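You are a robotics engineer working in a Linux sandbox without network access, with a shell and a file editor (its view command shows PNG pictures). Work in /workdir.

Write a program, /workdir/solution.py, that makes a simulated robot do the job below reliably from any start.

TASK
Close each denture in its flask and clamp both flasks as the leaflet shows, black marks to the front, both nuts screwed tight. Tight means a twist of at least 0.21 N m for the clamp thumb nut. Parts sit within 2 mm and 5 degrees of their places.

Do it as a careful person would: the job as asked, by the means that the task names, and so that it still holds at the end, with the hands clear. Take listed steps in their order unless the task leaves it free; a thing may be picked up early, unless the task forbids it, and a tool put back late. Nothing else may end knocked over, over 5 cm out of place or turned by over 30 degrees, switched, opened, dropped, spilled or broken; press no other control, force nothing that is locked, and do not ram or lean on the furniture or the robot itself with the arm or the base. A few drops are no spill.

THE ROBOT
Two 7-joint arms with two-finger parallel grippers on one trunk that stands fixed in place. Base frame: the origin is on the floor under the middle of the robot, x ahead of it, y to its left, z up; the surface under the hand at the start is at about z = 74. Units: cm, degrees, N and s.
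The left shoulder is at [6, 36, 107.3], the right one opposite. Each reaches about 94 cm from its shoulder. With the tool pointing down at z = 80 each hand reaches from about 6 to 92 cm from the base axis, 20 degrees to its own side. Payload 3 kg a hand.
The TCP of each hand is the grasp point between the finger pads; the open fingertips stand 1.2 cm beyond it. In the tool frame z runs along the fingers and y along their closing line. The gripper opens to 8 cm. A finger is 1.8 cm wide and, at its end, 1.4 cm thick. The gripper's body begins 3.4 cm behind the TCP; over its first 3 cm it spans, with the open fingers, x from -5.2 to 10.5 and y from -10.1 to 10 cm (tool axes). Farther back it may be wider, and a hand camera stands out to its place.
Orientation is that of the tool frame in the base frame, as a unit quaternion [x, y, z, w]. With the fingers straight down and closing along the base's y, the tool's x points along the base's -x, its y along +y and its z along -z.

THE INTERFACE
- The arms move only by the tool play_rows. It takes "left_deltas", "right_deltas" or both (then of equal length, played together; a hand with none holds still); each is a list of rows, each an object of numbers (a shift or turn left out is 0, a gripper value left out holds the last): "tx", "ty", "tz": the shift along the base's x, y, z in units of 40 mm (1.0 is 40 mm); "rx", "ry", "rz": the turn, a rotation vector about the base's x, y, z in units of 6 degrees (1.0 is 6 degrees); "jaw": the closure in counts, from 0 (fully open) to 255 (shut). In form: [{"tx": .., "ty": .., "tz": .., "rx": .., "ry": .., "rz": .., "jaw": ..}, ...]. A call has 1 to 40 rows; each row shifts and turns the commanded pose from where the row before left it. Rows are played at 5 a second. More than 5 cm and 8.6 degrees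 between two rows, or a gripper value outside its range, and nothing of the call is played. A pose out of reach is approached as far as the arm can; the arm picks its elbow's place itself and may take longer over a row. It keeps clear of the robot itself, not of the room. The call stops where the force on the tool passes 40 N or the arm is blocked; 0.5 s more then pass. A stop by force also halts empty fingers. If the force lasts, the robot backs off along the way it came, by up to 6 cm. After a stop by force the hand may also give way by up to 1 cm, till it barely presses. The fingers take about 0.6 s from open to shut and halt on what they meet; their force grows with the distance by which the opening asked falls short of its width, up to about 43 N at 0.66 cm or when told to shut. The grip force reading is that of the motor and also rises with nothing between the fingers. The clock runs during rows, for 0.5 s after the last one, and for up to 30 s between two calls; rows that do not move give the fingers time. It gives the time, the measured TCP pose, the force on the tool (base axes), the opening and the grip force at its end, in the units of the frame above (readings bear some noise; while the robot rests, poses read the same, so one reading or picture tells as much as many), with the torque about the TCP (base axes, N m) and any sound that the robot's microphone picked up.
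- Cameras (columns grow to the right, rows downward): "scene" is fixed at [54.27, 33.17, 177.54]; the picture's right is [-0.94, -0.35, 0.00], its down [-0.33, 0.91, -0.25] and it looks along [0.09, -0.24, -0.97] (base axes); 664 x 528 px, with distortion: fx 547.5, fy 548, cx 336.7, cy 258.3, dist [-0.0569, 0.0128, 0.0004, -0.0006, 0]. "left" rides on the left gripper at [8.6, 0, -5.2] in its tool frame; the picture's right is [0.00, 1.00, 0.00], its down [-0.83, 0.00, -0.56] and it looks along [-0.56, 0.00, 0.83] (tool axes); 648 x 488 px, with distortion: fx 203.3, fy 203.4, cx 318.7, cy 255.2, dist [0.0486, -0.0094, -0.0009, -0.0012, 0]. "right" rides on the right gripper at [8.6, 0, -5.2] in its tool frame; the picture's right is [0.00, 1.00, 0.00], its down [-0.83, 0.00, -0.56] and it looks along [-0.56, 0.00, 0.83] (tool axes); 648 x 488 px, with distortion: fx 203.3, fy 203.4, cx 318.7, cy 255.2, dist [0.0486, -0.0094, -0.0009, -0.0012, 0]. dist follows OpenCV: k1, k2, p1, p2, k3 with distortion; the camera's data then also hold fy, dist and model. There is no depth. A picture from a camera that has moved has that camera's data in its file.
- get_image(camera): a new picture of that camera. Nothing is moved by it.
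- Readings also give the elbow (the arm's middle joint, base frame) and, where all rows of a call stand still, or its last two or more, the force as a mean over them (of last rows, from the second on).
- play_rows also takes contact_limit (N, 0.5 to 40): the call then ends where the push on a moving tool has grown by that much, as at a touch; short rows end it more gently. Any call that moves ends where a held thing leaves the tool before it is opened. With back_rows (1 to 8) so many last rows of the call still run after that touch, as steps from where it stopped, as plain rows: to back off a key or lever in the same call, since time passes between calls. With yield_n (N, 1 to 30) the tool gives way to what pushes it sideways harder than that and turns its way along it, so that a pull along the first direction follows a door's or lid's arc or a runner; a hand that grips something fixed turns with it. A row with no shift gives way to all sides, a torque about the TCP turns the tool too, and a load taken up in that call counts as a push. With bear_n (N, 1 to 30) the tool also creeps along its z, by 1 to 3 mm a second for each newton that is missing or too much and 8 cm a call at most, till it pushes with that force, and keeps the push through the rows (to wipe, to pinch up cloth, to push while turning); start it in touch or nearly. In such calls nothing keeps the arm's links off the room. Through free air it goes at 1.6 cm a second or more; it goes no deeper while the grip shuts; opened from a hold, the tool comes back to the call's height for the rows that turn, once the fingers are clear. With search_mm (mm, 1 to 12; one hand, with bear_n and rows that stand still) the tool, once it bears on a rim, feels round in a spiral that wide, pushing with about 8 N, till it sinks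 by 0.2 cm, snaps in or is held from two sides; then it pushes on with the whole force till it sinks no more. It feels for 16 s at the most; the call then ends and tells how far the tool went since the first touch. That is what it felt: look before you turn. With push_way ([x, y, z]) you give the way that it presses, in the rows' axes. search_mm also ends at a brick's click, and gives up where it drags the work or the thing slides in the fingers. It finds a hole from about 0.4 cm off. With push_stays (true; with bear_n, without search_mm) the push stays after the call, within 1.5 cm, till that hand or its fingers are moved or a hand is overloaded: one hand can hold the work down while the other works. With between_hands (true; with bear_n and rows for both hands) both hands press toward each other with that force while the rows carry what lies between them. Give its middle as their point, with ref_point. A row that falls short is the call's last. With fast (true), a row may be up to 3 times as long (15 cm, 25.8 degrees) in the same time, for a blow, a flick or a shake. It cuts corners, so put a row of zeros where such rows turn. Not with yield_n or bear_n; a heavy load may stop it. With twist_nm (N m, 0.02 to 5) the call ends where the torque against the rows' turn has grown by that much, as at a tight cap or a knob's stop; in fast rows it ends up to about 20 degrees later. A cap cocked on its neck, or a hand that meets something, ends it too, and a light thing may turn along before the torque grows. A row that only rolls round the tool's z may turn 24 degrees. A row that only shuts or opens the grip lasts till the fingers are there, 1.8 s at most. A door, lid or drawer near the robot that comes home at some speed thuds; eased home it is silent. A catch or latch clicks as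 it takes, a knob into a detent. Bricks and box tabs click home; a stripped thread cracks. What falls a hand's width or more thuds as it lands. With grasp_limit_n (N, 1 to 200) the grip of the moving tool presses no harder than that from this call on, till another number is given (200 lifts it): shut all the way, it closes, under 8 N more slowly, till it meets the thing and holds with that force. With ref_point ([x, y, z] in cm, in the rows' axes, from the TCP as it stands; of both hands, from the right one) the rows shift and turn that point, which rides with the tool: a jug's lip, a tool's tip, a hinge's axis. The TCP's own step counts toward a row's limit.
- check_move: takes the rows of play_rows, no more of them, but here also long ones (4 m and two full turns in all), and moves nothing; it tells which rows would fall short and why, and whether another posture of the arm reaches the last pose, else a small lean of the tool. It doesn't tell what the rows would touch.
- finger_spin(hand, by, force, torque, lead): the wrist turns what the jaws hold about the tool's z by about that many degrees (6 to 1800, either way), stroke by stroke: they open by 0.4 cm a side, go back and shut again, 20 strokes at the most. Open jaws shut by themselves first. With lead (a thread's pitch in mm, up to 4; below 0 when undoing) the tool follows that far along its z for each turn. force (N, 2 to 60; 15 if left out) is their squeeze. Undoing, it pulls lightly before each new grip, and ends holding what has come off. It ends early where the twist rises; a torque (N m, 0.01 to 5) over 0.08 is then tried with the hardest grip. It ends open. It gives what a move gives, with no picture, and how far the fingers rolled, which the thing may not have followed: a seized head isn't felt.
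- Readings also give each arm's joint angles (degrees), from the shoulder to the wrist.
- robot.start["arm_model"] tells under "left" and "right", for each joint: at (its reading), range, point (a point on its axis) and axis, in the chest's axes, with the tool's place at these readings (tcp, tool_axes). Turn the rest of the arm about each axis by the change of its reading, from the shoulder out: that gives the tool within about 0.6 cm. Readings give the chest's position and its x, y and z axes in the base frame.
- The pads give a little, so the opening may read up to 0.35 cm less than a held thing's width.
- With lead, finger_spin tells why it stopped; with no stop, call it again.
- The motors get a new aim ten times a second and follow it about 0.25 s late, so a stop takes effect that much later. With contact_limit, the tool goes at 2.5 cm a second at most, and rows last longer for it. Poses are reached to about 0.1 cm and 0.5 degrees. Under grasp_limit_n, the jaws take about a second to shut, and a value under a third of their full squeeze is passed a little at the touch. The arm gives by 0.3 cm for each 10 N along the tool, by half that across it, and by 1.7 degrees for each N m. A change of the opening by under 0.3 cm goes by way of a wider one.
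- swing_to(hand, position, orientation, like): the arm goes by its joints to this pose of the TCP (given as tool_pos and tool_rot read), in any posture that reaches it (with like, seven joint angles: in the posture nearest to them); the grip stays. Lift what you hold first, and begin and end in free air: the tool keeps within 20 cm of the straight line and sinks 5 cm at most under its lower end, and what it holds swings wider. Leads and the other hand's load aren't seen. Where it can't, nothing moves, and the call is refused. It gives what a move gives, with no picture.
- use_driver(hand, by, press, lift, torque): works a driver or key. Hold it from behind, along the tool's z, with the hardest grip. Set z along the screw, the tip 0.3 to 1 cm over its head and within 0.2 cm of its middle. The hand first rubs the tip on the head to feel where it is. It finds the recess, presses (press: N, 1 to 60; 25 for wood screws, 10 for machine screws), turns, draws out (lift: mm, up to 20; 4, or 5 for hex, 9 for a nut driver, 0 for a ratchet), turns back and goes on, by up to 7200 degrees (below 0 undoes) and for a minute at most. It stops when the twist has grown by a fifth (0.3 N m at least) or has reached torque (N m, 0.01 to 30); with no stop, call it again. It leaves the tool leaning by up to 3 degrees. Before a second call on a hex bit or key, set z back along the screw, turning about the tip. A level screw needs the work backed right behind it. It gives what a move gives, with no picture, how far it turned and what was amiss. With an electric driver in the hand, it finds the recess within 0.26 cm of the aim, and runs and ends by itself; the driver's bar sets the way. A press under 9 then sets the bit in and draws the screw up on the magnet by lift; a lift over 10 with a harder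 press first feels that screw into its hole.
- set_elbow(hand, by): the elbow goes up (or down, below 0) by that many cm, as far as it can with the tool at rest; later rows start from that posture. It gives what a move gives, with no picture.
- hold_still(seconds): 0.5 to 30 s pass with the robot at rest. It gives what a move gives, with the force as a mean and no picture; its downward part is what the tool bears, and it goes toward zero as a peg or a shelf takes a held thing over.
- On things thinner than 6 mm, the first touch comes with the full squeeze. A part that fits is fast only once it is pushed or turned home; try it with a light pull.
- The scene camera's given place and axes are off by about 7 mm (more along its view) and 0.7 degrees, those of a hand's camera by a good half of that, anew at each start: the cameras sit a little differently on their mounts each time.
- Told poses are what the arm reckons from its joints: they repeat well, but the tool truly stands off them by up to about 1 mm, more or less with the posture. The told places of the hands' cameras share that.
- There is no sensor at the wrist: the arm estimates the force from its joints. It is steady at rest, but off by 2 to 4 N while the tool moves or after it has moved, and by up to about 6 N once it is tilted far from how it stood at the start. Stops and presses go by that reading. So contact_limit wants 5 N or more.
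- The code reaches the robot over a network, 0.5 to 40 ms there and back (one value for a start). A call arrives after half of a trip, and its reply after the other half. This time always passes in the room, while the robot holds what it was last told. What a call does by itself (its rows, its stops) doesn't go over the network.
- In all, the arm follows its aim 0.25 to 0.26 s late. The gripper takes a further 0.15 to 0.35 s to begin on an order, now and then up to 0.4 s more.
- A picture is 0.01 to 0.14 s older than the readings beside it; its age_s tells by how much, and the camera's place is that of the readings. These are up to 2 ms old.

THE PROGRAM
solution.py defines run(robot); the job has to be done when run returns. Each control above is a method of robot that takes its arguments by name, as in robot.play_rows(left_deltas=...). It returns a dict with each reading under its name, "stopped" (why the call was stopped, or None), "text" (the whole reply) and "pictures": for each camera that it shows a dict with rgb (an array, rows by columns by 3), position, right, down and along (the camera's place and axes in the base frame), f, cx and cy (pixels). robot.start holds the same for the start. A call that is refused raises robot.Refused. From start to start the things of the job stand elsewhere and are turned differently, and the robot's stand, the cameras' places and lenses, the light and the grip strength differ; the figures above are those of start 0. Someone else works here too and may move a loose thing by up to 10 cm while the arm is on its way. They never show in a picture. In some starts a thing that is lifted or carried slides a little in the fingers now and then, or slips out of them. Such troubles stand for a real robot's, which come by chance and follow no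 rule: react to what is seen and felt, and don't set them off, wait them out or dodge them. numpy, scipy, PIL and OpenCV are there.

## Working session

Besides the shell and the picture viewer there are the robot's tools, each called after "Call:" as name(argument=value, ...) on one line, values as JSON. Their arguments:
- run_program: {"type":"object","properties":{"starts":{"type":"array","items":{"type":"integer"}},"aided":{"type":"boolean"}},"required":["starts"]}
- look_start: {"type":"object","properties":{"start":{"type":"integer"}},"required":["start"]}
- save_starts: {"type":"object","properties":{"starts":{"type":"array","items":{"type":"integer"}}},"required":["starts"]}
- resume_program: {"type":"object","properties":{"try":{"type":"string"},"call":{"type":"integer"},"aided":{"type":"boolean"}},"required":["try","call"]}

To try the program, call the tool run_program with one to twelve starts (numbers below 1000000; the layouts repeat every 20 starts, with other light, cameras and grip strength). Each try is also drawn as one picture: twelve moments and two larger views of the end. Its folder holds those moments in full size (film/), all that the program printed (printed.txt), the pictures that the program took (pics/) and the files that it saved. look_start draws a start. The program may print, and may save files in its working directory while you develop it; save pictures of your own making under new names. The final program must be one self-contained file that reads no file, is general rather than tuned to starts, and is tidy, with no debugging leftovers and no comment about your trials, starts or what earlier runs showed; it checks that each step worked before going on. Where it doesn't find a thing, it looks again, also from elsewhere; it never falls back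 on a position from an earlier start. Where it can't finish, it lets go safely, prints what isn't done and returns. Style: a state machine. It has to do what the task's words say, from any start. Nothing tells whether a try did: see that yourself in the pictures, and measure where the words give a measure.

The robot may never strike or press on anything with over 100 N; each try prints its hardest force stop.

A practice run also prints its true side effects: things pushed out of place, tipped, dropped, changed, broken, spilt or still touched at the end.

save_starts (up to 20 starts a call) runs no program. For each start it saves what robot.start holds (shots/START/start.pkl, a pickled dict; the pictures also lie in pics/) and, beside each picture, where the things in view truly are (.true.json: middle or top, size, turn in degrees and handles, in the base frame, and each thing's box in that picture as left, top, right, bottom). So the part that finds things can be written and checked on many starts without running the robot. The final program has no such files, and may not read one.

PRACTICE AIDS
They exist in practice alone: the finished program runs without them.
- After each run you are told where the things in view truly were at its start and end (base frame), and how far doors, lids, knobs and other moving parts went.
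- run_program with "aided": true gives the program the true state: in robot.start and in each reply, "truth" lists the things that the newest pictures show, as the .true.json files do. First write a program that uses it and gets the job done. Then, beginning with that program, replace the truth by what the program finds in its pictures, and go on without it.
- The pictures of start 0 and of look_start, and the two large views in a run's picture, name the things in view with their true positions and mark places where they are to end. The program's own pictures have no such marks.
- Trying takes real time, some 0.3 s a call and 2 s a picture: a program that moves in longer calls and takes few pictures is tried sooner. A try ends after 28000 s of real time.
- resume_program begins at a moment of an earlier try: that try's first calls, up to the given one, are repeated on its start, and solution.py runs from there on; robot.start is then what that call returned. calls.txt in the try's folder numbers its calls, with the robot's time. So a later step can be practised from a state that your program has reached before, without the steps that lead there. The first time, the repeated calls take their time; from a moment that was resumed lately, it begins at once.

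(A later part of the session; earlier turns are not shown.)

Call:
run_program(starts=[120,121,122,123,124,125,126,127,129,134,154,168])

```text
start 120: the program ran to its end; ended at 1559 s after 739 calls; force stops 0; side effects: none; picture: runs/060_start120/film.png
truly, at the start (base frame, cm): brass flask bottom middle [58.7, 28.4, 76.1], turned 161.0 degrees; pink denture middle [73.5, 31.0, 75.6], turned -90.0 degrees; brass flask ring middle [85.4, 32.7, 76.2], turned -175.0 degrees; brass flask cover middle [84.2, 8.5, 75.6], turned -108.0 degrees; silver flask bottom middle [60.5, -10.8, 76.1], turned -93.0 degrees; red denture middle [72.2, -24.7, 75.6], turned -136.0 degrees; silver flask ring middle [56.4, -26.4, 76.2], turned -62.0 degrees; silver flask cover middle [69.8, -10.7, 75.6], turned 100.0 degrees; blue press bar middle [60.1, 5.0, 75.3], turned -37.0 degrees; yellow clamp spring middle [53.2, 19.0, 75.1], turned 129.0 degrees; yellow clamp spring middle [74.3, 25.6, 75.9], turned -111.0 degrees; clamp thumb nut middle [81.9, -13.5, 75.6], turned -172.0 degrees; clamp thumb nut middle [82.0, -18.5, 75.6], turned -90.0 degrees; teal t-shirt middle [68.6, -50.0, 78.5], its own corners (two of the hem, then the upper outer ends) [[73.0, -36.4, 74.6], [70.4, -50.0, 74.5], [60.9, -41.4, 74.7], [76.5, -43.0, 74.5]], the middle of its top edge [67.7, -64.0, 75.3], 13% lying open; grey laundry basket middle [81.5, -50.0, 76.5], turned -90.0 degrees; flask clamp base middle [74.0, 3.5, 83.0], turned -90.0 degrees
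truly, at the end (base frame, cm): brass flask bottom middle [74.0, 3.4, 77.8], turned -90.0 degrees; brass flask ring middle [74.0, 3.4, 79.9], turned -90.0 degrees; brass flask cover middle [74.0, 3.4, 81.5], turned -90.0 degrees; silver flask bottom middle [74.0, 3.3, 83.0], turned -90.0 degrees; silver flask ring middle [74.1, 3.3, 85.1], turned -90.0 degrees; silver flask cover middle [74.1, 3.3, 86.7], turned -90.0 degrees; blue press bar middle [74.1, 3.4, 87.4], turned -90.0 degrees; yellow clamp spring middle [74.0, -2.8, 89.0], turned 47.0 degrees; yellow clamp spring middle [74.0, 9.7, 89.0], turned -115.0 degrees; clamp thumb nut middle [74.0, 9.7, 90.9], turned 136.0 degrees; clamp thumb nut middle [74.0, -2.7, 90.9], turned -121.0 degrees; teal t-shirt middle [68.6, -50.0, 78.5], its own corners (two of the hem, then the upper outer ends) [[73.0, -36.4, 74.6], [70.4, -50.0, 74.5], [60.9, -41.4, 74.7], [76.5, -43.0, 74.5]], the middle of its top edge [67.7, -64.0, 75.3], 13% lying open; folded teal t-shirt middle [75.2, 55.2, 76.9], turned -89.0 degrees; folded teal t-shirt middle [75.7, 55.7, 74.9], turned -91.0 degrees; grey laundry basket middle [81.5, -50.0, 76.5], turned -90.0 degrees; teal t-shirt middle [93.6, -50.1, 78.5], its own corners (two of the hem, then the upper outer ends) [[96.0, -36.0, 74.6], [95.4, -49.8, 74.5], [84.8, -42.6, 74.7], [100.4, -42.1, 74.5]], the middle of its top edge [94.6, -64.0, 75.3], 13% lying open
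No way to get at the pink denture
Both flasks are closed and clamped.

start 121: the program ran to its end; ended at 1506 s after 753 calls; force stops 0; side effects: none; picture: runs/060_start121/film.png
truly, at the start (base frame, cm): brass flask bottom middle [70.1, 25.2, 76.1], turned -137.0 degrees; pink denture middle [73.5, 36.0, 75.6], turned -90.0 degrees; brass flask ring middle [57.7, 36.4, 76.2], turned 52.0 degrees; brass flask cover middle [83.8, 34.5, 75.6], turned -141.0 degrees; silver flask bottom middle [71.7, -7.4, 76.1], turned 131.0 degrees; red denture middle [73.5, -19.0, 75.6], turned -90.0 degrees; silver flask ring middle [63.5, -20.0, 76.2], turned -90.0 degrees; silver flask cover middle [88.1, -5.8, 75.3], turned 88.0 degrees; blue press bar middle [59.5, 9.6, 75.3], turned 178.0 degrees; yellow clamp spring middle [90.5, 21.0, 75.1], turned -144.0 degrees; yellow clamp spring middle [55.1, 20.0, 75.1], turned 68.0 degrees; clamp thumb nut middle [82.0, -6.5, 75.6], turned -90.0 degrees; clamp thumb nut middle [82.0, -13.5, 75.6], turned -90.0 degrees; teal t-shirt middle [68.6, -45.0, 78.5], its own corners (two of the hem, then the upper outer ends) [[73.0, -31.4, 74.6], [70.4, -45.0, 74.5], [60.9, -36.4, 74.7], [76.5, -38.0, 74.5]], the middle of its top edge [67.7, -59.0, 75.3], 13% lying open; grey parts board middle [71.0, 8.5, 75.0], turned -90.0 degrees; flask clamp base middle [74.0, 8.5, 83.0], turned -90.0 degrees
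truly, at the end (base frame, cm): brass flask bottom middle [74.0, 8.4, 77.8], turned -90.0 degrees; brass flask ring middle [74.0, 8.4, 79.9], turned -89.0 degrees; brass flask cover middle [74.0, 8.3, 81.5], turned -89.0 degrees; silver flask bottom middle [74.0, 8.3, 83.0], turned -89.0 degrees; silver flask ring middle [74.0, 8.3, 85.1], turned -90.0 degrees; silver flask cover middle [74.0, 8.4, 86.7], turned -90.0 degrees; blue press bar middle [74.0, 8.5, 87.4], turned 89.0 degrees; yellow clamp spring middle [73.9, 14.7, 89.0], turned -174.0 degrees; yellow clamp spring middle [73.9, 2.3, 89.0], turned 76.0 degrees; clamp thumb nut middle [74.0, 14.7, 90.9], turned -135.0 degrees; clamp thumb nut middle [74.0, 2.3, 90.9], turned -98.0 degrees; teal t-shirt middle [68.6, -45.0, 78.5], its own corners (two of the hem, then the upper outer ends) [[73.0, -31.4, 74.6], [70.4, -45.0, 74.5], [60.9, -36.4, 74.7], [76.5, -38.0, 74.5]], the middle of its top edge [67.7, -59.0, 75.3], 13% lying open; folded teal t-shirt middle [75.2, 60.2, 76.9], turned -89.0 degrees; grey laundry basket middle [81.5, -45.0, 76.5], turned -90.0 degrees; folded teal t-shirt middle [75.7, 60.7, 74.9], turned -91.0 degrees; teal t-shirt middle [93.6, -45.1, 78.5], its own corners (two of the hem, then the upper outer ends) [[96.0, -31.0, 74.6], [95.4, -44.8, 74.5], [84.8, -37.6, 74.7], [100.4, -37.1, 74.5]], the middle of its top edge [94.6, -59.0, 75.3], 13% lying open
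Setback: the yellow spring isn't in the fingers as it should be
Both flasks are closed and clamped.

start 122: the program ran to its end; ended at 1542 s after 737 calls; force stops 0; side effects: none; picture: runs/060_start122/film.png
truly, at the start (base frame, cm): brass flask bottom middle [59.9, 15.4, 76.1], turned 70.0 degrees; pink denture middle [73.5, 26.0, 75.6], turned -90.0 degrees; brass flask ring middle [58.8, 25.7, 76.2], turned 12.0 degrees; brass flask cover middle [86.7, 21.7, 75.5], turned 166.0 degrees; silver flask bottom middle [56.4, -14.8, 76.1], turned -110.0 degrees; red denture middle [74.0, -29.8, 75.6], turned 158.0 degrees; silver flask ring middle [57.7, -30.8, 76.2], turned 82.0 degrees; silver flask cover middle [67.1, -18.7, 75.6], turned 108.0 degrees; blue press bar middle [59.3, 0.2, 75.3], turned 146.0 degrees; yellow clamp spring middle [78.8, -12.5, 75.9], turned -109.0 degrees; yellow clamp spring middle [85.0, -1.3, 75.9], turned -157.0 degrees; clamp thumb nut middle [82.0, -16.5, 75.6], turned -90.0 degrees; clamp thumb nut middle [82.8, -24.8, 75.6], turned 126.0 degrees; folded teal t-shirt middle [75.2, 50.2, 76.9], turned -89.0 degrees; folded teal t-shirt middle [75.7, 50.7, 74.9], turned -91.0 degrees; flask clamp base middle [74.0, -1.5, 83.0], turned -90.0 degrees
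truly, at the end (base frame, cm): brass flask bottom middle [74.0, -1.6, 77.8], turned -91.0 degrees; brass flask ring middle [74.0, -1.6, 79.9], turned -91.0 degrees; brass flask cover middle [74.0, -1.6, 81.5], turned -91.0 degrees; silver flask bottom middle [74.0, -1.6, 83.0], turned -91.0 degrees; silver flask ring middle [74.0, -1.6, 85.1], turned -91.0 degrees; silver flask cover middle [74.0, -1.6, 86.7], turned -90.0 degrees; blue press bar middle [73.9, -1.5, 87.4], turned 89.0 degrees; yellow clamp spring middle [73.9, -7.8, 89.0], turned -98.0 degrees; yellow clamp spring middle [74.1, 4.5, 89.0], turned -66.0 degrees; clamp thumb nut middle [74.1, 4.6, 90.9], turned -138.0 degrees; clamp thumb nut middle [73.9, -7.8, 90.9], turned 99.0 degrees; teal t-shirt middle [68.6, -55.0, 78.5], its own corners (two of the hem, then the upper outer ends) [[73.0, -41.4, 74.6], [70.4, -55.0, 74.5], [60.9, -46.4, 74.7], [76.5, -48.0, 74.5]], the middle of its top edge [67.7, -69.0, 75.3], 13% lying open; folded teal t-shirt middle [75.2, 50.3, 76.9], turned -89.0 degrees; folded teal t-shirt middle [75.7, 50.7, 74.9], turned -91.0 degrees; grey laundry basket middle [81.5, -55.0, 76.5], turned -90.0 degrees; teal t-shirt middle [93.6, -55.1, 78.5], its own corners (two of the hem, then the upper outer ends) [[96.0, -41.0, 74.6], [95.4, -54.8, 74.5], [84.8, -47.6, 74.7], [100.4, -47.1, 74.5]], the middle of its top edge [94.6, -69.0, 75.3], 13% lying open
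Setback: the black nut isn't in the fingers as it should be
Both flasks are closed and clamped.

start 123: the program ran to its end; ended at 1967 s after 949 calls; force stops 0; side effects: none; picture: runs/060_start123/film.png
truly, at the start (base frame, cm): brass flask bottom middle [62.9, -6.9, 76.1], turned 91.0 degrees; pink denture middle [73.3, 33.1, 75.6], turned -145.0 degrees; brass flask ring middle [62.9, 8.4, 76.2], turned -11.0 degrees; brass flask cover middle [68.3, 19.5, 75.6], turned -4.0 degrees; silver flask bottom middle [59.9, -24.5, 76.1], turned -37.0 degrees; red denture middle [73.5, -24.0, 75.6], turned -90.0 degrees; silver flask ring middle [85.1, -25.5, 76.2], turned -167.0 degrees; silver flask cover middle [73.6, -10.9, 75.6], turned -157.0 degrees; blue press bar middle [85.5, 12.9, 75.3], turned 65.0 degrees; yellow clamp spring middle [83.3, -3.3, 75.9], turned -136.0 degrees; yellow clamp spring middle [53.9, 15.2, 75.1], turned -136.0 degrees; clamp thumb nut middle [83.5, -11.5, 75.6], turned -33.0 degrees; clamp thumb nut middle [82.0, -18.5, 75.6], turned -90.0 degrees; teal t-shirt middle [68.6, -50.0, 78.5], its own corners (two of the hem, then the upper outer ends) [[73.0, -36.4, 74.6], [70.4, -50.0, 74.5], [60.9, -41.4, 74.7], [76.5, -43.0, 74.5]], the middle of its top edge [67.7, -64.0, 75.3], 13% lying open; grey parts board middle [71.0, 3.5, 75.0], turned -90.0 degrees; flask clamp base middle [74.0, 3.5, 83.0], turned -90.0 degrees
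truly, at the end (base frame, cm): brass flask bottom middle [73.7, 3.8, 77.8], turned -89.0 degrees; brass flask ring middle [73.7, 3.8, 79.9], turned -89.0 degrees; brass flask cover middle [73.6, 3.8, 81.5], turned -89.0 degrees; silver flask bottom middle [73.7, 3.8, 83.0], turned -89.0 degrees; silver flask ring middle [73.7, 3.8, 85.1], turned -89.0 degrees; silver flask cover middle [73.7, 3.8, 86.7], turned -89.0 degrees; blue press bar middle [73.7, 3.8, 87.4], turned -89.0 degrees; yellow clamp spring middle [73.5, 10.0, 89.0], turned -79.0 degrees; yellow clamp spring middle [73.8, -2.4, 89.0], turned 161.0 degrees; clamp thumb nut middle [73.8, -2.4, 90.9], turned -70.0 degrees; clamp thumb nut middle [73.6, 10.0, 90.9], turned -133.0 degrees; teal t-shirt middle [68.6, -50.0, 78.5], its own corners (two of the hem, then the upper outer ends) [[73.0, -36.4, 74.6], [70.4, -50.0, 74.5], [60.9, -41.4, 74.7], [76.5, -43.0, 74.5]], the middle of its top edge [67.7, -64.0, 75.3], 13% lying open; folded teal t-shirt middle [75.2, 55.2, 76.9], turned -89.0 degrees; folded teal t-shirt middle [75.7, 55.7, 74.9], turned -91.0 degrees; grey laundry basket middle [81.5, -50.0, 76.5], turned -90.0 degrees; teal t-shirt middle [93.6, -50.1, 78.5], its own corners (two of the hem, then the upper outer ends) [[96.0, -36.0, 74.6], [95.4, -49.8, 74.5], [84.8, -42.6, 74.7], [100.4, -42.1, 74.5]], the middle of its top edge [94.6, -64.0, 75.3], 13% lying open
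Setback: the silver flask cover isn't in the fingers as it should be
Setback: the silver flask bottom isn't in the fingers as it should be
Both flasks are closed and clamped.

start 124: the program ran to its end; ended at 1343 s after 622 calls; force stops 0; side effects: none; picture: runs/060_start124/film.png
truly, at the start (base frame, cm): brass flask bottom middle [55.3, 32.5, 76.0], turned -98.0 degrees; pink denture middle [73.5, 36.0, 75.6], turned -90.0 degrees; brass flask ring middle [70.6, 27.1, 76.2], turned 22.0 degrees; brass flask cover middle [86.1, 12.8, 75.6], turned -174.0 degrees; silver flask bottom middle [56.8, -7.9, 76.1], turned 17.0 degrees; red denture middle [74.7, -21.0, 75.6], turned -40.0 degrees; silver flask ring middle [65.2, -19.4, 76.2], turned 54.0 degrees; silver flask cover middle [73.5, -8.0, 75.6], turned -90.0 degrees; blue press bar middle [58.5, 6.2, 75.3], turned 28.0 degrees; yellow clamp spring middle [56.3, 18.4, 75.9], turned 119.0 degrees; yellow clamp spring middle [62.5, 19.4, 75.9], turned -84.0 degrees; clamp thumb nut middle [82.9, -3.6, 75.6], turned 120.0 degrees; clamp thumb nut middle [84.0, -18.2, 75.6], turned 167.0 degrees; grey parts board middle [71.0, 8.5, 75.0], turned -90.0 degrees; flask clamp base middle [74.0, 8.5, 83.0], turned -90.0 degrees; teal t-shirt middle [68.6, -45.0, 78.5], its own corners (two of the hem, then the upper outer ends) [[73.0, -31.4, 74.6], [70.4, -45.0, 74.5], [60.9, -36.4, 74.7], [76.5, -38.0, 74.5]], the middle of its top edge [67.7, -59.0, 75.3], 13% lying open
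truly, at the end (base frame, cm): brass flask bottom middle [73.7, 8.5, 77.8], turned -90.0 degrees; brass flask ring middle [73.7, 8.5, 79.9], turned -90.0 degrees; brass flask cover middle [73.7, 8.5, 81.5], turned -90.0 degrees; silver flask bottom middle [73.7, 8.5, 83.0], turned -90.0 degrees; silver flask ring middle [73.7, 8.5, 85.1], turned -90.0 degrees; silver flask cover middle [73.7, 8.5, 86.7], turned -89.0 degrees; blue press bar middle [73.7, 8.6, 87.4], turned 91.0 degrees; yellow clamp spring middle [73.6, 2.3, 89.0], turned 120.0 degrees; yellow clamp spring middle [73.6, 14.8, 89.0], turned -82.0 degrees; clamp thumb nut middle [73.7, 14.7, 90.9], turned 100.0 degrees; clamp thumb nut middle [73.7, 2.3, 90.9], turned 107.0 degrees; teal t-shirt middle [68.6, -45.0, 78.5], its own corners (two of the hem, then the upper outer ends) [[73.0, -31.4, 74.6], [70.4, -45.0, 74.5], [60.9, -36.4, 74.7], [76.5, -38.0, 74.5]], the middle of its top edge [67.7, -59.0, 75.3], 13% lying open; folded teal t-shirt middle [75.2, 60.2, 76.9], turned -89.0 degrees; grey laundry basket middle [81.5, -45.0, 76.5], turned -90.0 degrees; folded teal t-shirt middle [75.7, 60.7, 74.9], turned -91.0 degrees; teal t-shirt middle [93.6, -45.1, 78.5], its own corners (two of the hem, then the upper outer ends) [[96.0, -31.0, 74.6], [95.4, -44.8, 74.5], [84.8, -37.6, 74.7], [100.4, -37.1, 74.5]], the middle of its top edge [94.6, -59.0, 75.3], 13% lying open
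Both flasks are closed and clamped.

start 125: the program ran to its end; ended at 1369 s after 618 calls; force stops 0; side effects: none; picture: runs/060_start125/film.png
truly, at the start (base frame, cm): brass flask bottom middle [55.0, 22.3, 75.9], turned -87.0 degrees; pink denture middle [73.5, 36.0, 75.6], turned -90.0 degrees; brass flask ring middle [68.8, 27.1, 76.2], turned -175.0 degrees; brass flask cover middle [83.0, 34.4, 75.6], turned 121.0 degrees; silver flask bottom middle [83.1, -23.5, 76.1], turned -11.0 degrees; red denture middle [73.5, -19.0, 75.6], turned -90.0 degrees; silver flask ring middle [64.5, -22.0, 76.2], turned -32.0 degrees; silver flask cover middle [71.2, -8.2, 75.6], turned 72.0 degrees; blue press bar middle [57.6, -4.4, 75.3], turned 131.0 degrees; yellow clamp spring middle [52.6, 7.9, 75.1], turned 139.0 degrees; yellow clamp spring middle [89.3, 19.5, 75.1], turned 63.0 degrees; clamp thumb nut middle [82.1, 0.1, 75.6], turned 176.0 degrees; clamp thumb nut middle [82.0, -13.5, 75.6], turned -90.0 degrees; teal t-shirt middle [68.6, -45.0, 78.5], its own corners (two of the hem, then the upper outer ends) [[73.0, -31.4, 74.6], [70.4, -45.0, 74.5], [60.9, -36.4, 74.7], [76.5, -38.0, 74.5]], the middle of its top edge [67.7, -59.0, 75.3], 13% lying open; grey parts board middle [71.0, 8.5, 75.0], turned -90.0 degrees; flask clamp base middle [74.0, 8.5, 83.0], turned -90.0 degrees
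truly, at the end (base frame, cm): brass flask bottom middle [73.8, 8.5, 77.8], turned -92.0 degrees; brass flask ring middle [73.7, 8.5, 79.9], turned -92.0 degrees; brass flask cover middle [73.7, 8.5, 81.5], turned -92.0 degrees; silver flask bottom middle [73.7, 8.6, 83.0], turned -92.0 degrees; silver flask ring middle [73.7, 8.6, 85.1], turned -92.0 degrees; silver flask cover middle [73.7, 8.5, 86.7], turned -92.0 degrees; blue press bar middle [73.7, 8.5, 87.4], turned 88.0 degrees; yellow clamp spring middle [74.0, 14.7, 89.0], turned 130.0 degrees; yellow clamp spring middle [73.5, 2.3, 89.0], turned 35.0 degrees; clamp thumb nut middle [74.0, 14.7, 90.9], turned 140.0 degrees; clamp thumb nut middle [73.6, 2.3, 90.9], turned -96.0 degrees; teal t-shirt middle [68.6, -45.1, 78.5], its own corners (two of the hem, then the upper outer ends) [[72.9, -31.5, 74.6], [70.4, -45.1, 74.5], [60.9, -36.5, 74.7], [76.4, -38.1, 74.5]], the middle of its top edge [67.7, -59.1, 75.3], 13% lying open; folded teal t-shirt middle [75.2, 60.2, 76.9], turned -89.0 degrees; grey laundry basket middle [81.5, -45.2, 76.5], turned -90.0 degrees; folded teal t-shirt middle [75.7, 60.7, 74.9], turned -91.0 degrees; teal t-shirt middle [93.6, -45.1, 78.5], its own corners (two of the hem, then the upper outer ends) [[96.0, -31.1, 74.6], [95.4, -44.9, 74.5], [84.8, -37.7, 74.7], [100.4, -37.2, 74.5]], the middle of its top edge [94.6, -59.1, 75.3], 13% lying open
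Both flasks are closed and clamped.

start 126: the program ran to its end; ended at 1371 s after 612 calls; force stops 0; side effects: none; picture: runs/060_start126/film.png
truly, at the start (base frame, cm): brass flask bottom middle [57.0, 18.7, 76.1], turned -45.0 degrees; pink denture middle [73.5, 31.0, 75.6], turned -90.0 degrees; brass flask ring middle [63.5, 32.0, 76.2], turned -90.0 degrees; brass flask cover middle [68.9, 18.2, 75.6], turned 0.0 degrees; silver flask bottom middle [54.7, -25.5, 75.9], turned 81.0 degrees; red denture middle [73.5, -24.0, 75.6], turned -90.0 degrees; silver flask ring middle [64.6, 2.1, 76.2], turned -89.0 degrees; silver flask cover middle [61.6, -12.0, 75.6], turned 55.0 degrees; blue press bar middle [57.3, 3.7, 75.3], turned -95.0 degrees; yellow clamp spring middle [53.0, 28.2, 75.1], turned 105.0 degrees; yellow clamp spring middle [79.6, 31.3, 75.9], turned 96.0 degrees; clamp thumb nut middle [83.8, -4.8, 75.6], turned 20.0 degrees; clamp thumb nut middle [82.0, -18.5, 75.6], turned -90.0 degrees; flask clamp base middle [74.0, 3.5, 83.0], turned -90.0 degrees; grey parts board middle [71.0, 3.5, 75.0], turned -90.0 degrees; flask clamp leaflet middle [102.4, -8.1, 87.3], turned -94.0 degrees
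truly, at the end (base frame, cm): brass flask bottom middle [73.9, 3.5, 77.8], turned -90.0 degrees; brass flask ring middle [73.9, 3.5, 79.9], turned -90.0 degrees; brass flask cover middle [73.9, 3.4, 81.5], turned -90.0 degrees; silver flask bottom middle [73.9, 3.4, 83.0], turned -90.0 degrees; silver flask ring middle [73.9, 3.4, 85.1], turned -90.0 degrees; silver flask cover middle [73.9, 3.4, 86.7], turned -91.0 degrees; blue press bar middle [74.0, 3.5, 87.4], turned -91.0 degrees; yellow clamp spring middle [74.0, -2.7, 89.0], turned 75.0 degrees; yellow clamp spring middle [74.0, 9.8, 89.0], turned 76.0 degrees; clamp thumb nut middle [74.0, 9.7, 90.9], turned -40.0 degrees; clamp thumb nut middle [74.0, -2.7, 90.9], turned -129.0 degrees; teal t-shirt middle [68.6, -50.0, 78.5], its own corners (two of the hem, then the upper outer ends) [[73.0, -36.4, 74.6], [70.5, -50.0, 74.5], [60.9, -41.4, 74.7], [76.5, -43.0, 74.5]], the middle of its top edge [67.7, -63.9, 75.3], 13% lying open; folded teal t-shirt middle [75.1, 55.3, 76.9], turned -89.0 degrees; folded teal t-shirt middle [75.7, 55.7, 74.9], turned -91.0 degrees; grey laundry basket middle [81.5, -50.0, 76.5], turned -90.0 degrees; teal t-shirt middle [93.6, -50.0, 78.5], its own corners (two of the hem, then the upper outer ends) [[96.0, -35.9, 74.6], [95.4, -49.8, 74.5], [84.8, -42.6, 74.7], [100.4, -42.0, 74.5]], the middle of its top edge [94.6, -64.0, 75.3], 13% lying open
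Both flasks are closed and clamped.

start 127: the program ran to its end; ended at 1690 s after 804 calls; force stops 0; side effects: none; picture: runs/060_start127/film.png
truly, at the start (base frame, cm): brass flask bottom middle [58.7, 16.8, 76.1], turned -161.0 degrees; pink denture middle [73.5, 31.0, 75.6], turned -90.0 degrees; brass flask ring middle [59.1, 32.6, 76.2], turned 6.0 degrees; brass flask cover middle [71.2, 19.2, 75.6], turned 125.0 degrees; silver flask bottom middle [71.6, -10.6, 76.1], turned 171.0 degrees; red denture middle [73.5, -24.0, 75.6], turned -90.0 degrees; silver flask ring middle [66.4, -27.3, 76.2], turned -88.0 degrees; silver flask cover middle [86.1, 7.8, 75.6], turned -54.0 degrees; blue press bar middle [62.0, 3.5, 75.3], turned -90.0 degrees; yellow clamp spring middle [55.0, 5.4, 75.1], turned -40.0 degrees; yellow clamp spring middle [85.0, 31.5, 75.9], turned -172.0 degrees; clamp thumb nut middle [82.0, -11.5, 75.6], turned -90.0 degrees; clamp thumb nut middle [82.0, -18.5, 75.6], turned -90.0 degrees; teal t-shirt middle [68.6, -50.0, 78.5], its own corners (two of the hem, then the upper outer ends) [[73.0, -36.4, 74.6], [70.4, -50.0, 74.5], [60.9, -41.4, 74.7], [76.5, -43.0, 74.5]], the middle of its top edge [67.7, -64.0, 75.3], 13% lying open; grey parts board middle [71.0, 3.5, 75.0], turned -90.0 degrees; flask clamp base middle [74.0, 3.5, 83.0], turned -90.0 degrees
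truly, at the end (base frame, cm): brass flask bottom middle [73.8, 3.6, 77.8], turned -91.0 degrees; brass flask ring middle [73.8, 3.6, 79.9], turned -91.0 degrees; brass flask cover middle [73.8, 3.6, 81.5], turned -91.0 degrees; silver flask bottom middle [73.8, 3.6, 83.0], turned -91.0 degrees; silver flask ring middle [73.8, 3.6, 85.1], turned -91.0 degrees; silver flask cover middle [73.8, 3.6, 86.7], turned -91.0 degrees; blue press bar middle [73.8, 3.7, 87.4], turned -91.0 degrees; yellow clamp spring middle [73.9, 9.8, 89.0], turned -27.0 degrees; yellow clamp spring middle [73.8, -2.5, 89.0], turned -179.0 degrees; clamp thumb nut middle [73.8, -2.6, 90.9], turned 107.0 degrees; clamp thumb nut middle [73.9, 9.8, 90.9], turned -135.0 degrees; teal t-shirt middle [68.6, -50.0, 78.5], its own corners (two of the hem, then the upper outer ends) [[73.0, -36.4, 74.6], [70.4, -50.0, 74.5], [60.9, -41.4, 74.7], [76.5, -43.0, 74.5]], the middle of its top edge [67.7, -64.0, 75.3], 13% lying open; folded teal t-shirt middle [75.2, 55.2, 76.9], turned -89.0 degrees; folded teal t-shirt middle [75.7, 55.7, 74.9], turned -91.0 degrees; grey laundry basket middle [81.5, -50.0, 76.5], turned -90.0 degrees; teal t-shirt middle [93.6, -50.1, 78.5], its own corners (two of the hem, then the upper outer ends) [[96.0, -36.0, 74.6], [95.4, -49.8, 74.5], [84.8, -42.6, 74.7], [100.4, -42.1, 74.5]], the middle of its top edge [94.6, -64.0, 75.3], 13% lying open
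Setback: the silver flask cover isn't in the fingers as it should be
Setback: the blue press bar isn't in the fingers as it should be
Both flasks are closed and clamped.

start 129: the program ran to its end; ended at 1641 s after 772 calls; force stops 0; side effects: none; picture: runs/060_start129/film.png
truly, at the start (base frame, cm): brass flask bottom middle [75.2, 20.1, 76.1], turned -80.0 degrees; pink denture middle [73.5, 31.0, 75.6], turned -90.0 degrees; brass flask ring middle [89.5, 31.1, 75.9], turned -8.0 degrees; brass flask cover middle [57.3, 31.8, 75.6], turned -91.0 degrees; silver flask bottom middle [64.8, -13.1, 76.1], turned 72.0 degrees; red denture middle [73.5, -24.0, 75.6], turned -90.0 degrees; silver flask ring middle [55.2, -19.6, 76.1], turned 103.0 degrees; silver flask cover middle [73.5, -13.0, 75.6], turned -90.0 degrees; blue press bar middle [59.0, 11.4, 75.3], turned 14.0 degrees; yellow clamp spring middle [81.4, -2.2, 75.9], turned -65.0 degrees; yellow clamp spring middle [82.8, 5.7, 75.9], turned -8.0 degrees; clamp thumb nut middle [82.0, -11.5, 75.6], turned -90.0 degrees; clamp thumb nut middle [82.0, -18.5, 75.6], turned -90.0 degrees; grey parts board middle [71.0, 3.5, 75.0], turned -90.0 degrees; flask clamp base middle [74.0, 3.5, 83.0], turned -90.0 degrees; teal t-shirt middle [68.6, -50.0, 78.5], its own corners (two of the hem, then the upper outer ends) [[73.0, -36.4, 74.6], [70.4, -50.0, 74.5], [60.9, -41.4, 74.7], [76.5, -43.0, 74.5]], the middle of its top edge [67.7, -64.0, 75.3], 13% lying open
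truly, at the end (base frame, cm): brass flask bottom middle [73.8, 3.5, 77.8], turned -90.0 degrees; brass flask ring middle [73.8, 3.5, 79.9], turned -91.0 degrees; brass flask cover middle [73.8, 3.5, 81.5], turned -91.0 degrees; silver flask bottom middle [73.8, 3.6, 83.0], turned -91.0 degrees; silver flask ring middle [73.8, 3.6, 85.1], turned -91.0 degrees; silver flask cover middle [73.8, 3.6, 86.7], turned -91.0 degrees; blue press bar middle [73.8, 3.5, 87.4], turned -91.0 degrees; yellow clamp spring middle [73.8, -2.6, 89.0], turned -52.0 degrees; yellow clamp spring middle [73.8, 9.7, 89.0], turned 55.0 degrees; clamp thumb nut middle [73.8, 9.7, 90.9], turned -124.0 degrees; clamp thumb nut middle [73.8, -2.7, 90.9], turned -121.0 degrees; teal t-shirt middle [68.6, -50.0, 78.5], its own corners (two of the hem, then the upper outer ends) [[73.0, -36.4, 74.6], [70.4, -50.1, 74.5], [60.9, -41.5, 74.7], [76.5, -43.1, 74.5]], the middle of its top edge [67.7, -64.0, 75.3], 13% lying open; folded teal t-shirt middle [75.2, 55.2, 76.9], turned -89.0 degrees; folded teal t-shirt middle [75.7, 55.7, 74.9], turned -91.0 degrees; grey laundry basket middle [81.5, -50.1, 76.5], turned -90.0 degrees; teal t-shirt middle [93.6, -50.1, 78.5], its own corners (two of the hem, then the upper outer ends) [[96.0, -36.0, 74.6], [95.4, -49.9, 74.5], [84.8, -42.7, 74.7], [100.4, -42.1, 74.5]], the middle of its top edge [94.6, -64.1, 75.3], 13% lying open
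Both flasks are closed and clamped.

start 134: the program ran to its end; ended at 1833 s after 888 calls; force stops 0; side effects: none; picture: runs/060_start134/film.png
truly, at the start (base frame, cm): brass flask bottom middle [77.3, 27.2, 76.1], turned 31.0 degrees; pink denture middle [73.5, 36.0, 75.6], turned -90.0 degrees; brass flask ring middle [63.5, 37.0, 76.2], turned -90.0 degrees; brass flask cover middle [75.7, -7.1, 75.6], turned -86.0 degrees; silver flask bottom middle [61.3, 12.1, 76.1], turned 83.0 degrees; red denture middle [73.5, -19.0, 75.6], turned -90.0 degrees; silver flask ring middle [56.5, -16.9, 76.2], turned 39.0 degrees; silver flask cover middle [86.9, 14.2, 75.5], turned 113.0 degrees; blue press bar middle [53.5, -0.7, 74.5], turned 89.0 degrees; yellow clamp spring middle [65.4, -5.7, 75.9], turned 129.0 degrees; yellow clamp spring middle [87.5, 3.0, 75.1], turned -134.0 degrees; clamp thumb nut middle [83.8, -6.4, 75.6], turned 79.0 degrees; clamp thumb nut middle [82.3, -16.3, 75.6], turned -146.0 degrees; teal t-shirt middle [68.6, -45.0, 78.5], its own corners (two of the hem, then the upper outer ends) [[73.0, -31.4, 74.6], [70.4, -45.0, 74.5], [60.9, -36.4, 74.7], [76.5, -38.0, 74.5]], the middle of its top edge [67.7, -59.0, 75.3], 13% lying open; grey parts board middle [71.0, 8.5, 75.0], turned -90.0 degrees; flask clamp base middle [74.0, 8.5, 83.0], turned -90.0 degrees
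truly, at the end (base frame, cm): brass flask bottom middle [73.1, 8.9, 77.8], turned -88.0 degrees; brass flask ring middle [73.1, 8.8, 79.9], turned -88.0 degrees; brass flask cover middle [73.0, 8.9, 81.5], turned -88.0 degrees; silver flask bottom middle [73.0, 8.8, 83.0], turned -88.0 degrees; silver flask ring middle [73.0, 8.8, 85.1], turned -88.0 degrees; silver flask cover middle [73.0, 8.9, 86.7], turned -88.0 degrees; blue press bar middle [73.1, 9.0, 87.4], turned 93.0 degrees; yellow clamp spring middle [72.9, 15.1, 89.0], turned 144.0 degrees; yellow clamp spring middle [73.3, 2.7, 89.0], turned -34.0 degrees; clamp thumb nut middle [72.9, 15.1, 90.9], turned 85.0 degrees; clamp thumb nut middle [73.4, 2.7, 90.9], turned -174.0 degrees; teal t-shirt middle [68.6, -45.0, 78.5], its own corners (two of the hem, then the upper outer ends) [[73.0, -31.4, 74.6], [70.4, -45.0, 74.5], [60.9, -36.4, 74.7], [76.5, -38.0, 74.5]], the middle of its top edge [67.7, -59.0, 75.3], 13% lying open; folded teal t-shirt middle [75.2, 60.2, 76.9], turned -89.0 degrees; grey laundry basket middle [81.5, -45.0, 76.5], turned -90.0 degrees; folded teal t-shirt middle [75.7, 60.7, 74.9], turned -91.0 degrees; teal t-shirt middle [93.6, -45.1, 78.5], its own corners (two of the hem, then the upper outer ends) [[96.0, -31.0, 74.6], [95.4, -44.8, 74.5], [84.8, -37.6, 74.7], [100.4, -37.1, 74.5]], the middle of its top edge [94.6, -59.0, 75.3], 13% lying open
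Setback: the red denture isn't in the fingers as it should be
Setback: the blue press bar isn't in the fingers as it should be
Setback: the blue press bar isn't in the fingers as it should be
Both flasks are closed and clamped.

start 154: the program ran to its end; ended at 881 s after 409 calls; force stops 0; side effects: none; picture: runs/060_start154/film.png
truly, at the start (base frame, cm): brass flask bottom middle [77.3, 27.2, 76.1], turned 31.0 degrees; pink denture middle [73.5, 36.0, 75.6], turned -90.0 degrees; brass flask ring middle [63.5, 37.0, 76.2], turned -90.0 degrees; brass flask cover middle [75.7, -7.1, 75.6], turned -86.0 degrees; silver flask bottom middle [61.3, 12.1, 76.1], turned 83.0 degrees; red denture middle [73.5, -19.0, 75.6], turned -90.0 degrees; silver flask ring middle [56.5, -16.9, 76.2], turned 39.0 degrees; silver flask cover middle [86.9, 14.2, 75.5], turned 113.0 degrees; blue press bar middle [53.5, -0.7, 74.5], turned 89.0 degrees; yellow clamp spring middle [65.4, -5.7, 75.9], turned 129.0 degrees; yellow clamp spring middle [87.5, 3.0, 75.1], turned -134.0 degrees; clamp thumb nut middle [83.8, -6.4, 75.6], turned 79.0 degrees; clamp thumb nut middle [82.3, -16.3, 75.6], turned -146.0 degrees; teal t-shirt middle [68.6, -45.0, 78.5], its own corners (two of the hem, then the upper outer ends) [[73.0, -31.4, 74.6], [70.4, -45.0, 74.5], [60.9, -36.4, 74.7], [76.5, -38.0, 74.5]], the middle of its top edge [67.7, -59.0, 75.3], 13% lying open; grey parts board middle [71.0, 8.5, 75.0], turned -90.0 degrees; flask clamp base middle [74.0, 8.5, 83.0], turned -90.0 degrees
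truly, at the end (base frame, cm): brass flask bottom middle [77.3, 27.1, 76.1], turned 31.0 degrees; pink denture middle [73.5, 35.9, 75.6], turned -90.0 degrees; brass flask ring middle [63.5, 36.9, 76.2], turned -90.0 degrees; brass flask cover middle [61.3, 1.0, 75.6], turned -90.0 degrees; silver flask bottom middle [61.3, 12.0, 76.1], turned 83.0 degrees; red denture middle [66.1, -21.6, 75.6], turned -90.0 degrees; silver flask ring middle [56.5, -17.0, 76.2], turned 39.0 degrees; silver flask cover middle [83.8, 37.9, 75.6], turned -180.0 degrees; blue press bar middle [53.5, -0.7, 74.5], turned 89.0 degrees; yellow clamp spring middle [65.4, -5.8, 75.9], turned 129.0 degrees; yellow clamp spring middle [87.3, 6.4, 74.8], turned 164.0 degrees; clamp thumb nut middle [83.8, -6.5, 75.6], turned 79.0 degrees; clamp thumb nut middle [82.3, -16.4, 75.6], turned -146.0 degrees; teal t-shirt middle [68.6, -45.0, 78.5], its own corners (two of the hem, then the upper outer ends) [[73.0, -31.4, 74.6], [70.4, -45.0, 74.5], [60.9, -36.4, 74.7], [76.5, -38.0, 74.5]], the middle of its top edge [67.7, -59.0, 75.3], 13% lying open; folded teal t-shirt middle [75.2, 60.2, 76.9], turned -89.0 degrees; grey laundry basket middle [81.5, -45.0, 76.5], turned -90.0 degrees
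Setback: the yellow spring isn't in the fingers as it should be
Setback: the silver flask cover isn't in the fingers as it should be
Setback: the yellow spring isn't where it was
No way to get at the yellow spring
No way to get at the yellow spring
No way to get at the yellow spring
Not done: not in the clamp are brass flask bottom, pink denture, brass flask ring, brass flask cover, silver flask bottom, red denture, silver flask ring, silver flask cover, blue press bar, yellow spring, yellow spring, black nut, black nut
Not done: the nuts aren't both tight.

start 168: the program ran to its end; ended at 1544 s after 733 calls; force stops 0; side effects: none; picture: runs/060_start168/film.png
truly, at the start (base frame, cm): brass flask bottom middle [60.1, 14.2, 76.1], turned 2.0 degrees; pink denture middle [73.5, 26.0, 75.6], turned -90.0 degrees; brass flask ring middle [63.5, 27.0, 76.2], turned -90.0 degrees; brass flask cover middle [87.3, 3.0, 75.4], turned -89.0 degrees; silver flask bottom middle [57.5, -18.0, 76.1], turned -118.0 degrees; red denture middle [73.5, -29.0, 75.6], turned -90.0 degrees; silver flask ring middle [57.0, -33.1, 76.2], turned -163.0 degrees; silver flask cover middle [73.5, -18.0, 75.6], turned -90.0 degrees; blue press bar middle [57.8, -2.1, 75.3], turned 118.0 degrees; yellow clamp spring middle [77.2, 19.2, 75.9], turned 50.0 degrees; yellow clamp spring middle [76.8, 13.9, 75.9], turned 141.0 degrees; clamp thumb nut middle [83.2, -7.7, 75.6], turned -96.0 degrees; clamp thumb nut middle [82.8, -25.1, 75.6], turned -86.0 degrees; flask clamp base middle [74.0, -1.5, 83.0], turned -90.0 degrees; grey parts board middle [71.0, -1.5, 75.0], turned -90.0 degrees; teal t-shirt middle [68.6, -55.0, 78.5], its own corners (two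 of the hem, then the upper outer ends) [[73.0, -41.4, 74.6], [70.4, -55.0, 74.5], [60.9, -46.4, 74.7], [76.5, -48.0, 74.5]], the middle of its top edge [67.7, -69.0, 75.3], 13% lying open
truly, at the end (base frame, cm): brass flask bottom middle [73.9, -1.7, 77.8], turned -89.0 degrees; brass flask ring middle [73.9, -1.8, 79.9], turned -89.0 degrees; brass flask cover middle [73.9, -1.8, 81.5], turned -89.0 degrees; silver flask bottom middle [73.9, -1.8, 83.0], turned -89.0 degrees; silver flask ring middle [73.9, -1.8, 85.1], turned -89.0 degrees; silver flask cover middle [74.0, -1.7, 86.7], turned -89.0 degrees; blue press bar middle [74.0, -1.6, 87.4], turned 90.0 degrees; yellow clamp spring middle [74.0, -7.9, 89.0], turned 25.0 degrees; yellow clamp spring middle [73.9, 4.5, 89.0], turned 144.0 degrees; clamp thumb nut middle [73.9, 4.5, 90.9], turned -138.0 degrees; clamp thumb nut middle [74.1, -7.9, 90.9], turned -130.0 degrees; teal t-shirt middle [68.6, -55.0, 78.5], its own corners (two of the hem, then the upper outer ends) [[72.9, -41.4, 74.6], [70.4, -55.1, 74.5], [60.9, -46.5, 74.7], [76.4, -48.1, 74.5]], the middle of its top edge [67.7, -69.0, 75.3], 13% lying open; folded teal t-shirt middle [75.2, 50.2, 76.9], turned -89.0 degrees; folded teal t-shirt middle [75.7, 50.7, 74.9], turned -91.0 degrees; grey laundry basket middle [81.5, -55.1, 76.5], turned -90.0 degrees; teal t-shirt middle [93.6, -55.1, 78.5], its own corners (two of the hem, then the upper outer ends) [[96.0, -41.0, 74.6], [95.4, -54.8, 74.5], [84.8, -47.6, 74.7], [100.4, -47.1, 74.5]], the middle of its top edge [94.6, -69.1, 75.3], 13% lying open
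Both flasks are closed and clamped.
```

```bash
cd /workdir && cmp solution.py tmp/solution_060.py && echo same && wc -l solution.py && ./py tmp/dent.py '060_*' | tail -30; ls runs/060_start154; cat runs/060_start154/printed.txt | tail -20
```

```text
same
2075 solution.py
22
calls.txt
film
film.png
pics
printed.txt
solution.py
Setback: the yellow spring isn't in the fingers as it should be
Setback: the silver flask cover isn't in the fingers as it should be
Setback: the yellow spring isn't where it was
No way to get at the yellow spring
No way to get at the yellow spring
No way to get at the yellow spring
Not done: not in the clamp are brass flask bottom, pink denture, brass flask ring, brass flask cover, silver flask bottom, red denture, silver flask ring, silver flask cover, blue press bar, yellow spring, yellow spring, black nut, black nut
Not done: the nuts aren't both tight.
```

View /workdir/runs/060_start154/film.png

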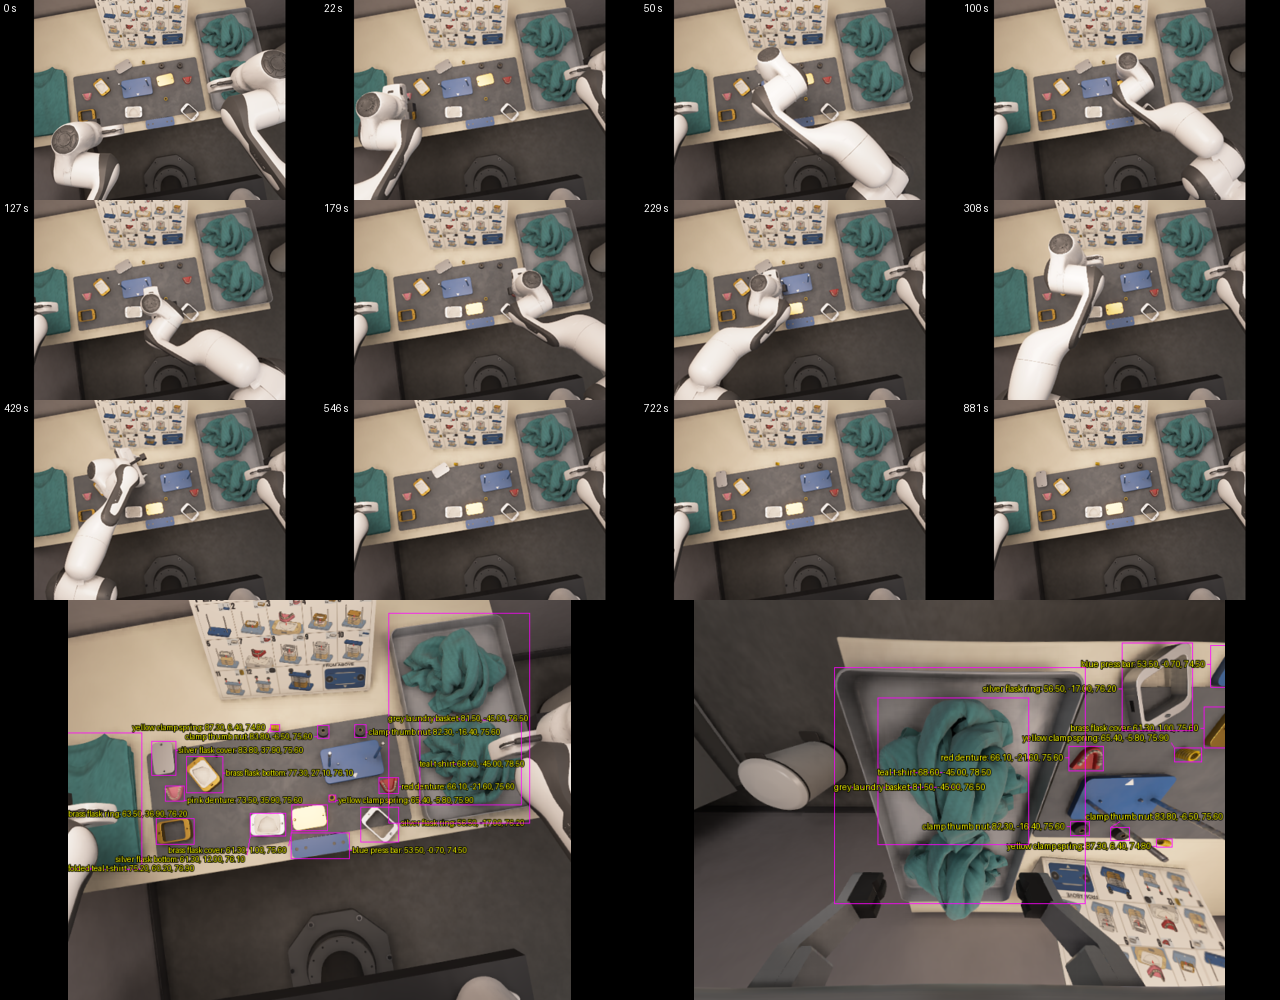

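View /workdir/tmp/a.png

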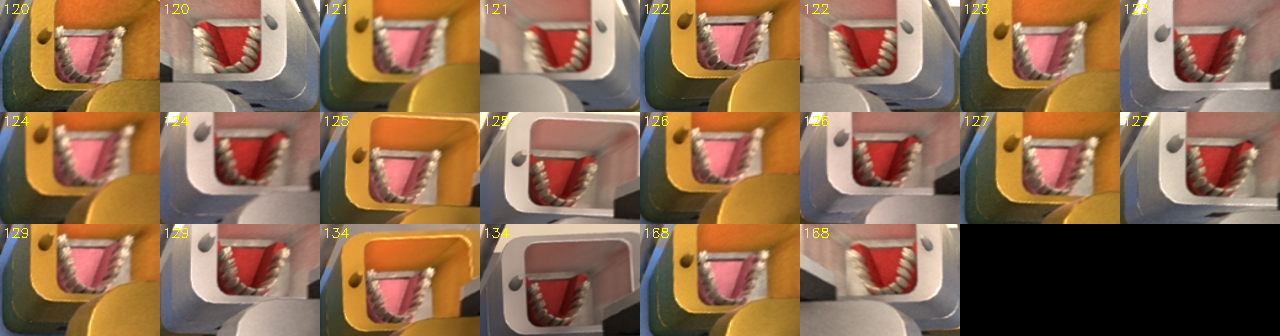

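```bash
cd /workdir && for d in runs/060_*; do echo "== $d"; cat $d/printed.txt; done; grep -n -i "clamp" solution.py | grep -i -E "def |move|aside|back|shift" | head -30; grep -n -E "open\(|imwrite|\.save\(|truth|pickle" solution.py
```

```text
== runs/060_start120
No way to get at the pink denture
Both flasks are closed and clamped.
== runs/060_start121
Setback: the yellow spring isn't in the fingers as it should be
Both flasks are closed and clamped.
== runs/060_start122
Setback: the black nut isn't in the fingers as it should be
Both flasks are closed and clamped.
== runs/060_start123
Setback: the silver flask cover isn't in the fingers as it should be
Setback: the silver flask bottom isn't in the fingers as it should be
Both flasks are closed and clamped.
== runs/060_start124
Both flasks are closed and clamped.
== runs/060_start125
Both flasks are closed and clamped.
== runs/060_start126
Both flasks are closed and clamped.
== runs/060_start127
Setback: the silver flask cover isn't in the fingers as it should be
Setback: the blue press bar isn't in the fingers as it should be
Both flasks are closed and clamped.
== runs/060_start129
Both flasks are closed and clamped.
== runs/060_start134
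Setback: the red denture isn't in the fingers as it should be
Setback: the blue press bar isn't in the fingers as it should be
Setback: the blue press bar isn't in the fingers as it should be
Both flasks are closed and clamped.
== runs/060_start154
Setback: the yellow spring isn't in the fingers as it should be
Setback: the silver flask cover isn't in the fingers as it should be
Setback: the yellow spring isn't where it was
No way to get at the yellow spring
No way to get at the yellow spring
No way to get at the yellow spring
Not done: not in the clamp are brass flask bottom, pink denture, brass flask ring, brass flask cover, silver flask bottom, red denture, silver flask ring, silver flask cover, blue press bar, yellow spring, yellow spring, black nut, black nut
Not done: the nuts aren't both tight.
== runs/060_start168
Both flasks are closed and clamped.
688:    def clamp(self):
858:    def find_clamp(self, views):
1177:    def clamp_at(self, shift):
1178:        return [Thing(thing.name, thing.shape, pose=shifted(thing.pose, shift)) for thing in self.scene.clamp()]
1184:        clamp = self.clamp_at(-scene.aside)
1445:            if arm.reaches(tool) and arm.reaches(end) and not arm.hits(shifted(touch, UP), opening, clamp, 0.2):
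1504:            slid = self.clamp_at(shift - 0.8 * along) + self.clamp_at(shift + 0.8 * along)
1721:    def clamped(self):
1756:            raise Setback("the clamp base isn't where it was")
1831:            raise Setback("the clamp base isn't where it was pushed to")
1997:            raise Setback("the hand met something on its way into the clamp")
1643:    def open(self, opening):
1659:        self.open(self.opening + 1.2)
1743:            arm.open(opening)
1941:        taker.open(2 * part.kind.half[1] + 2)
```

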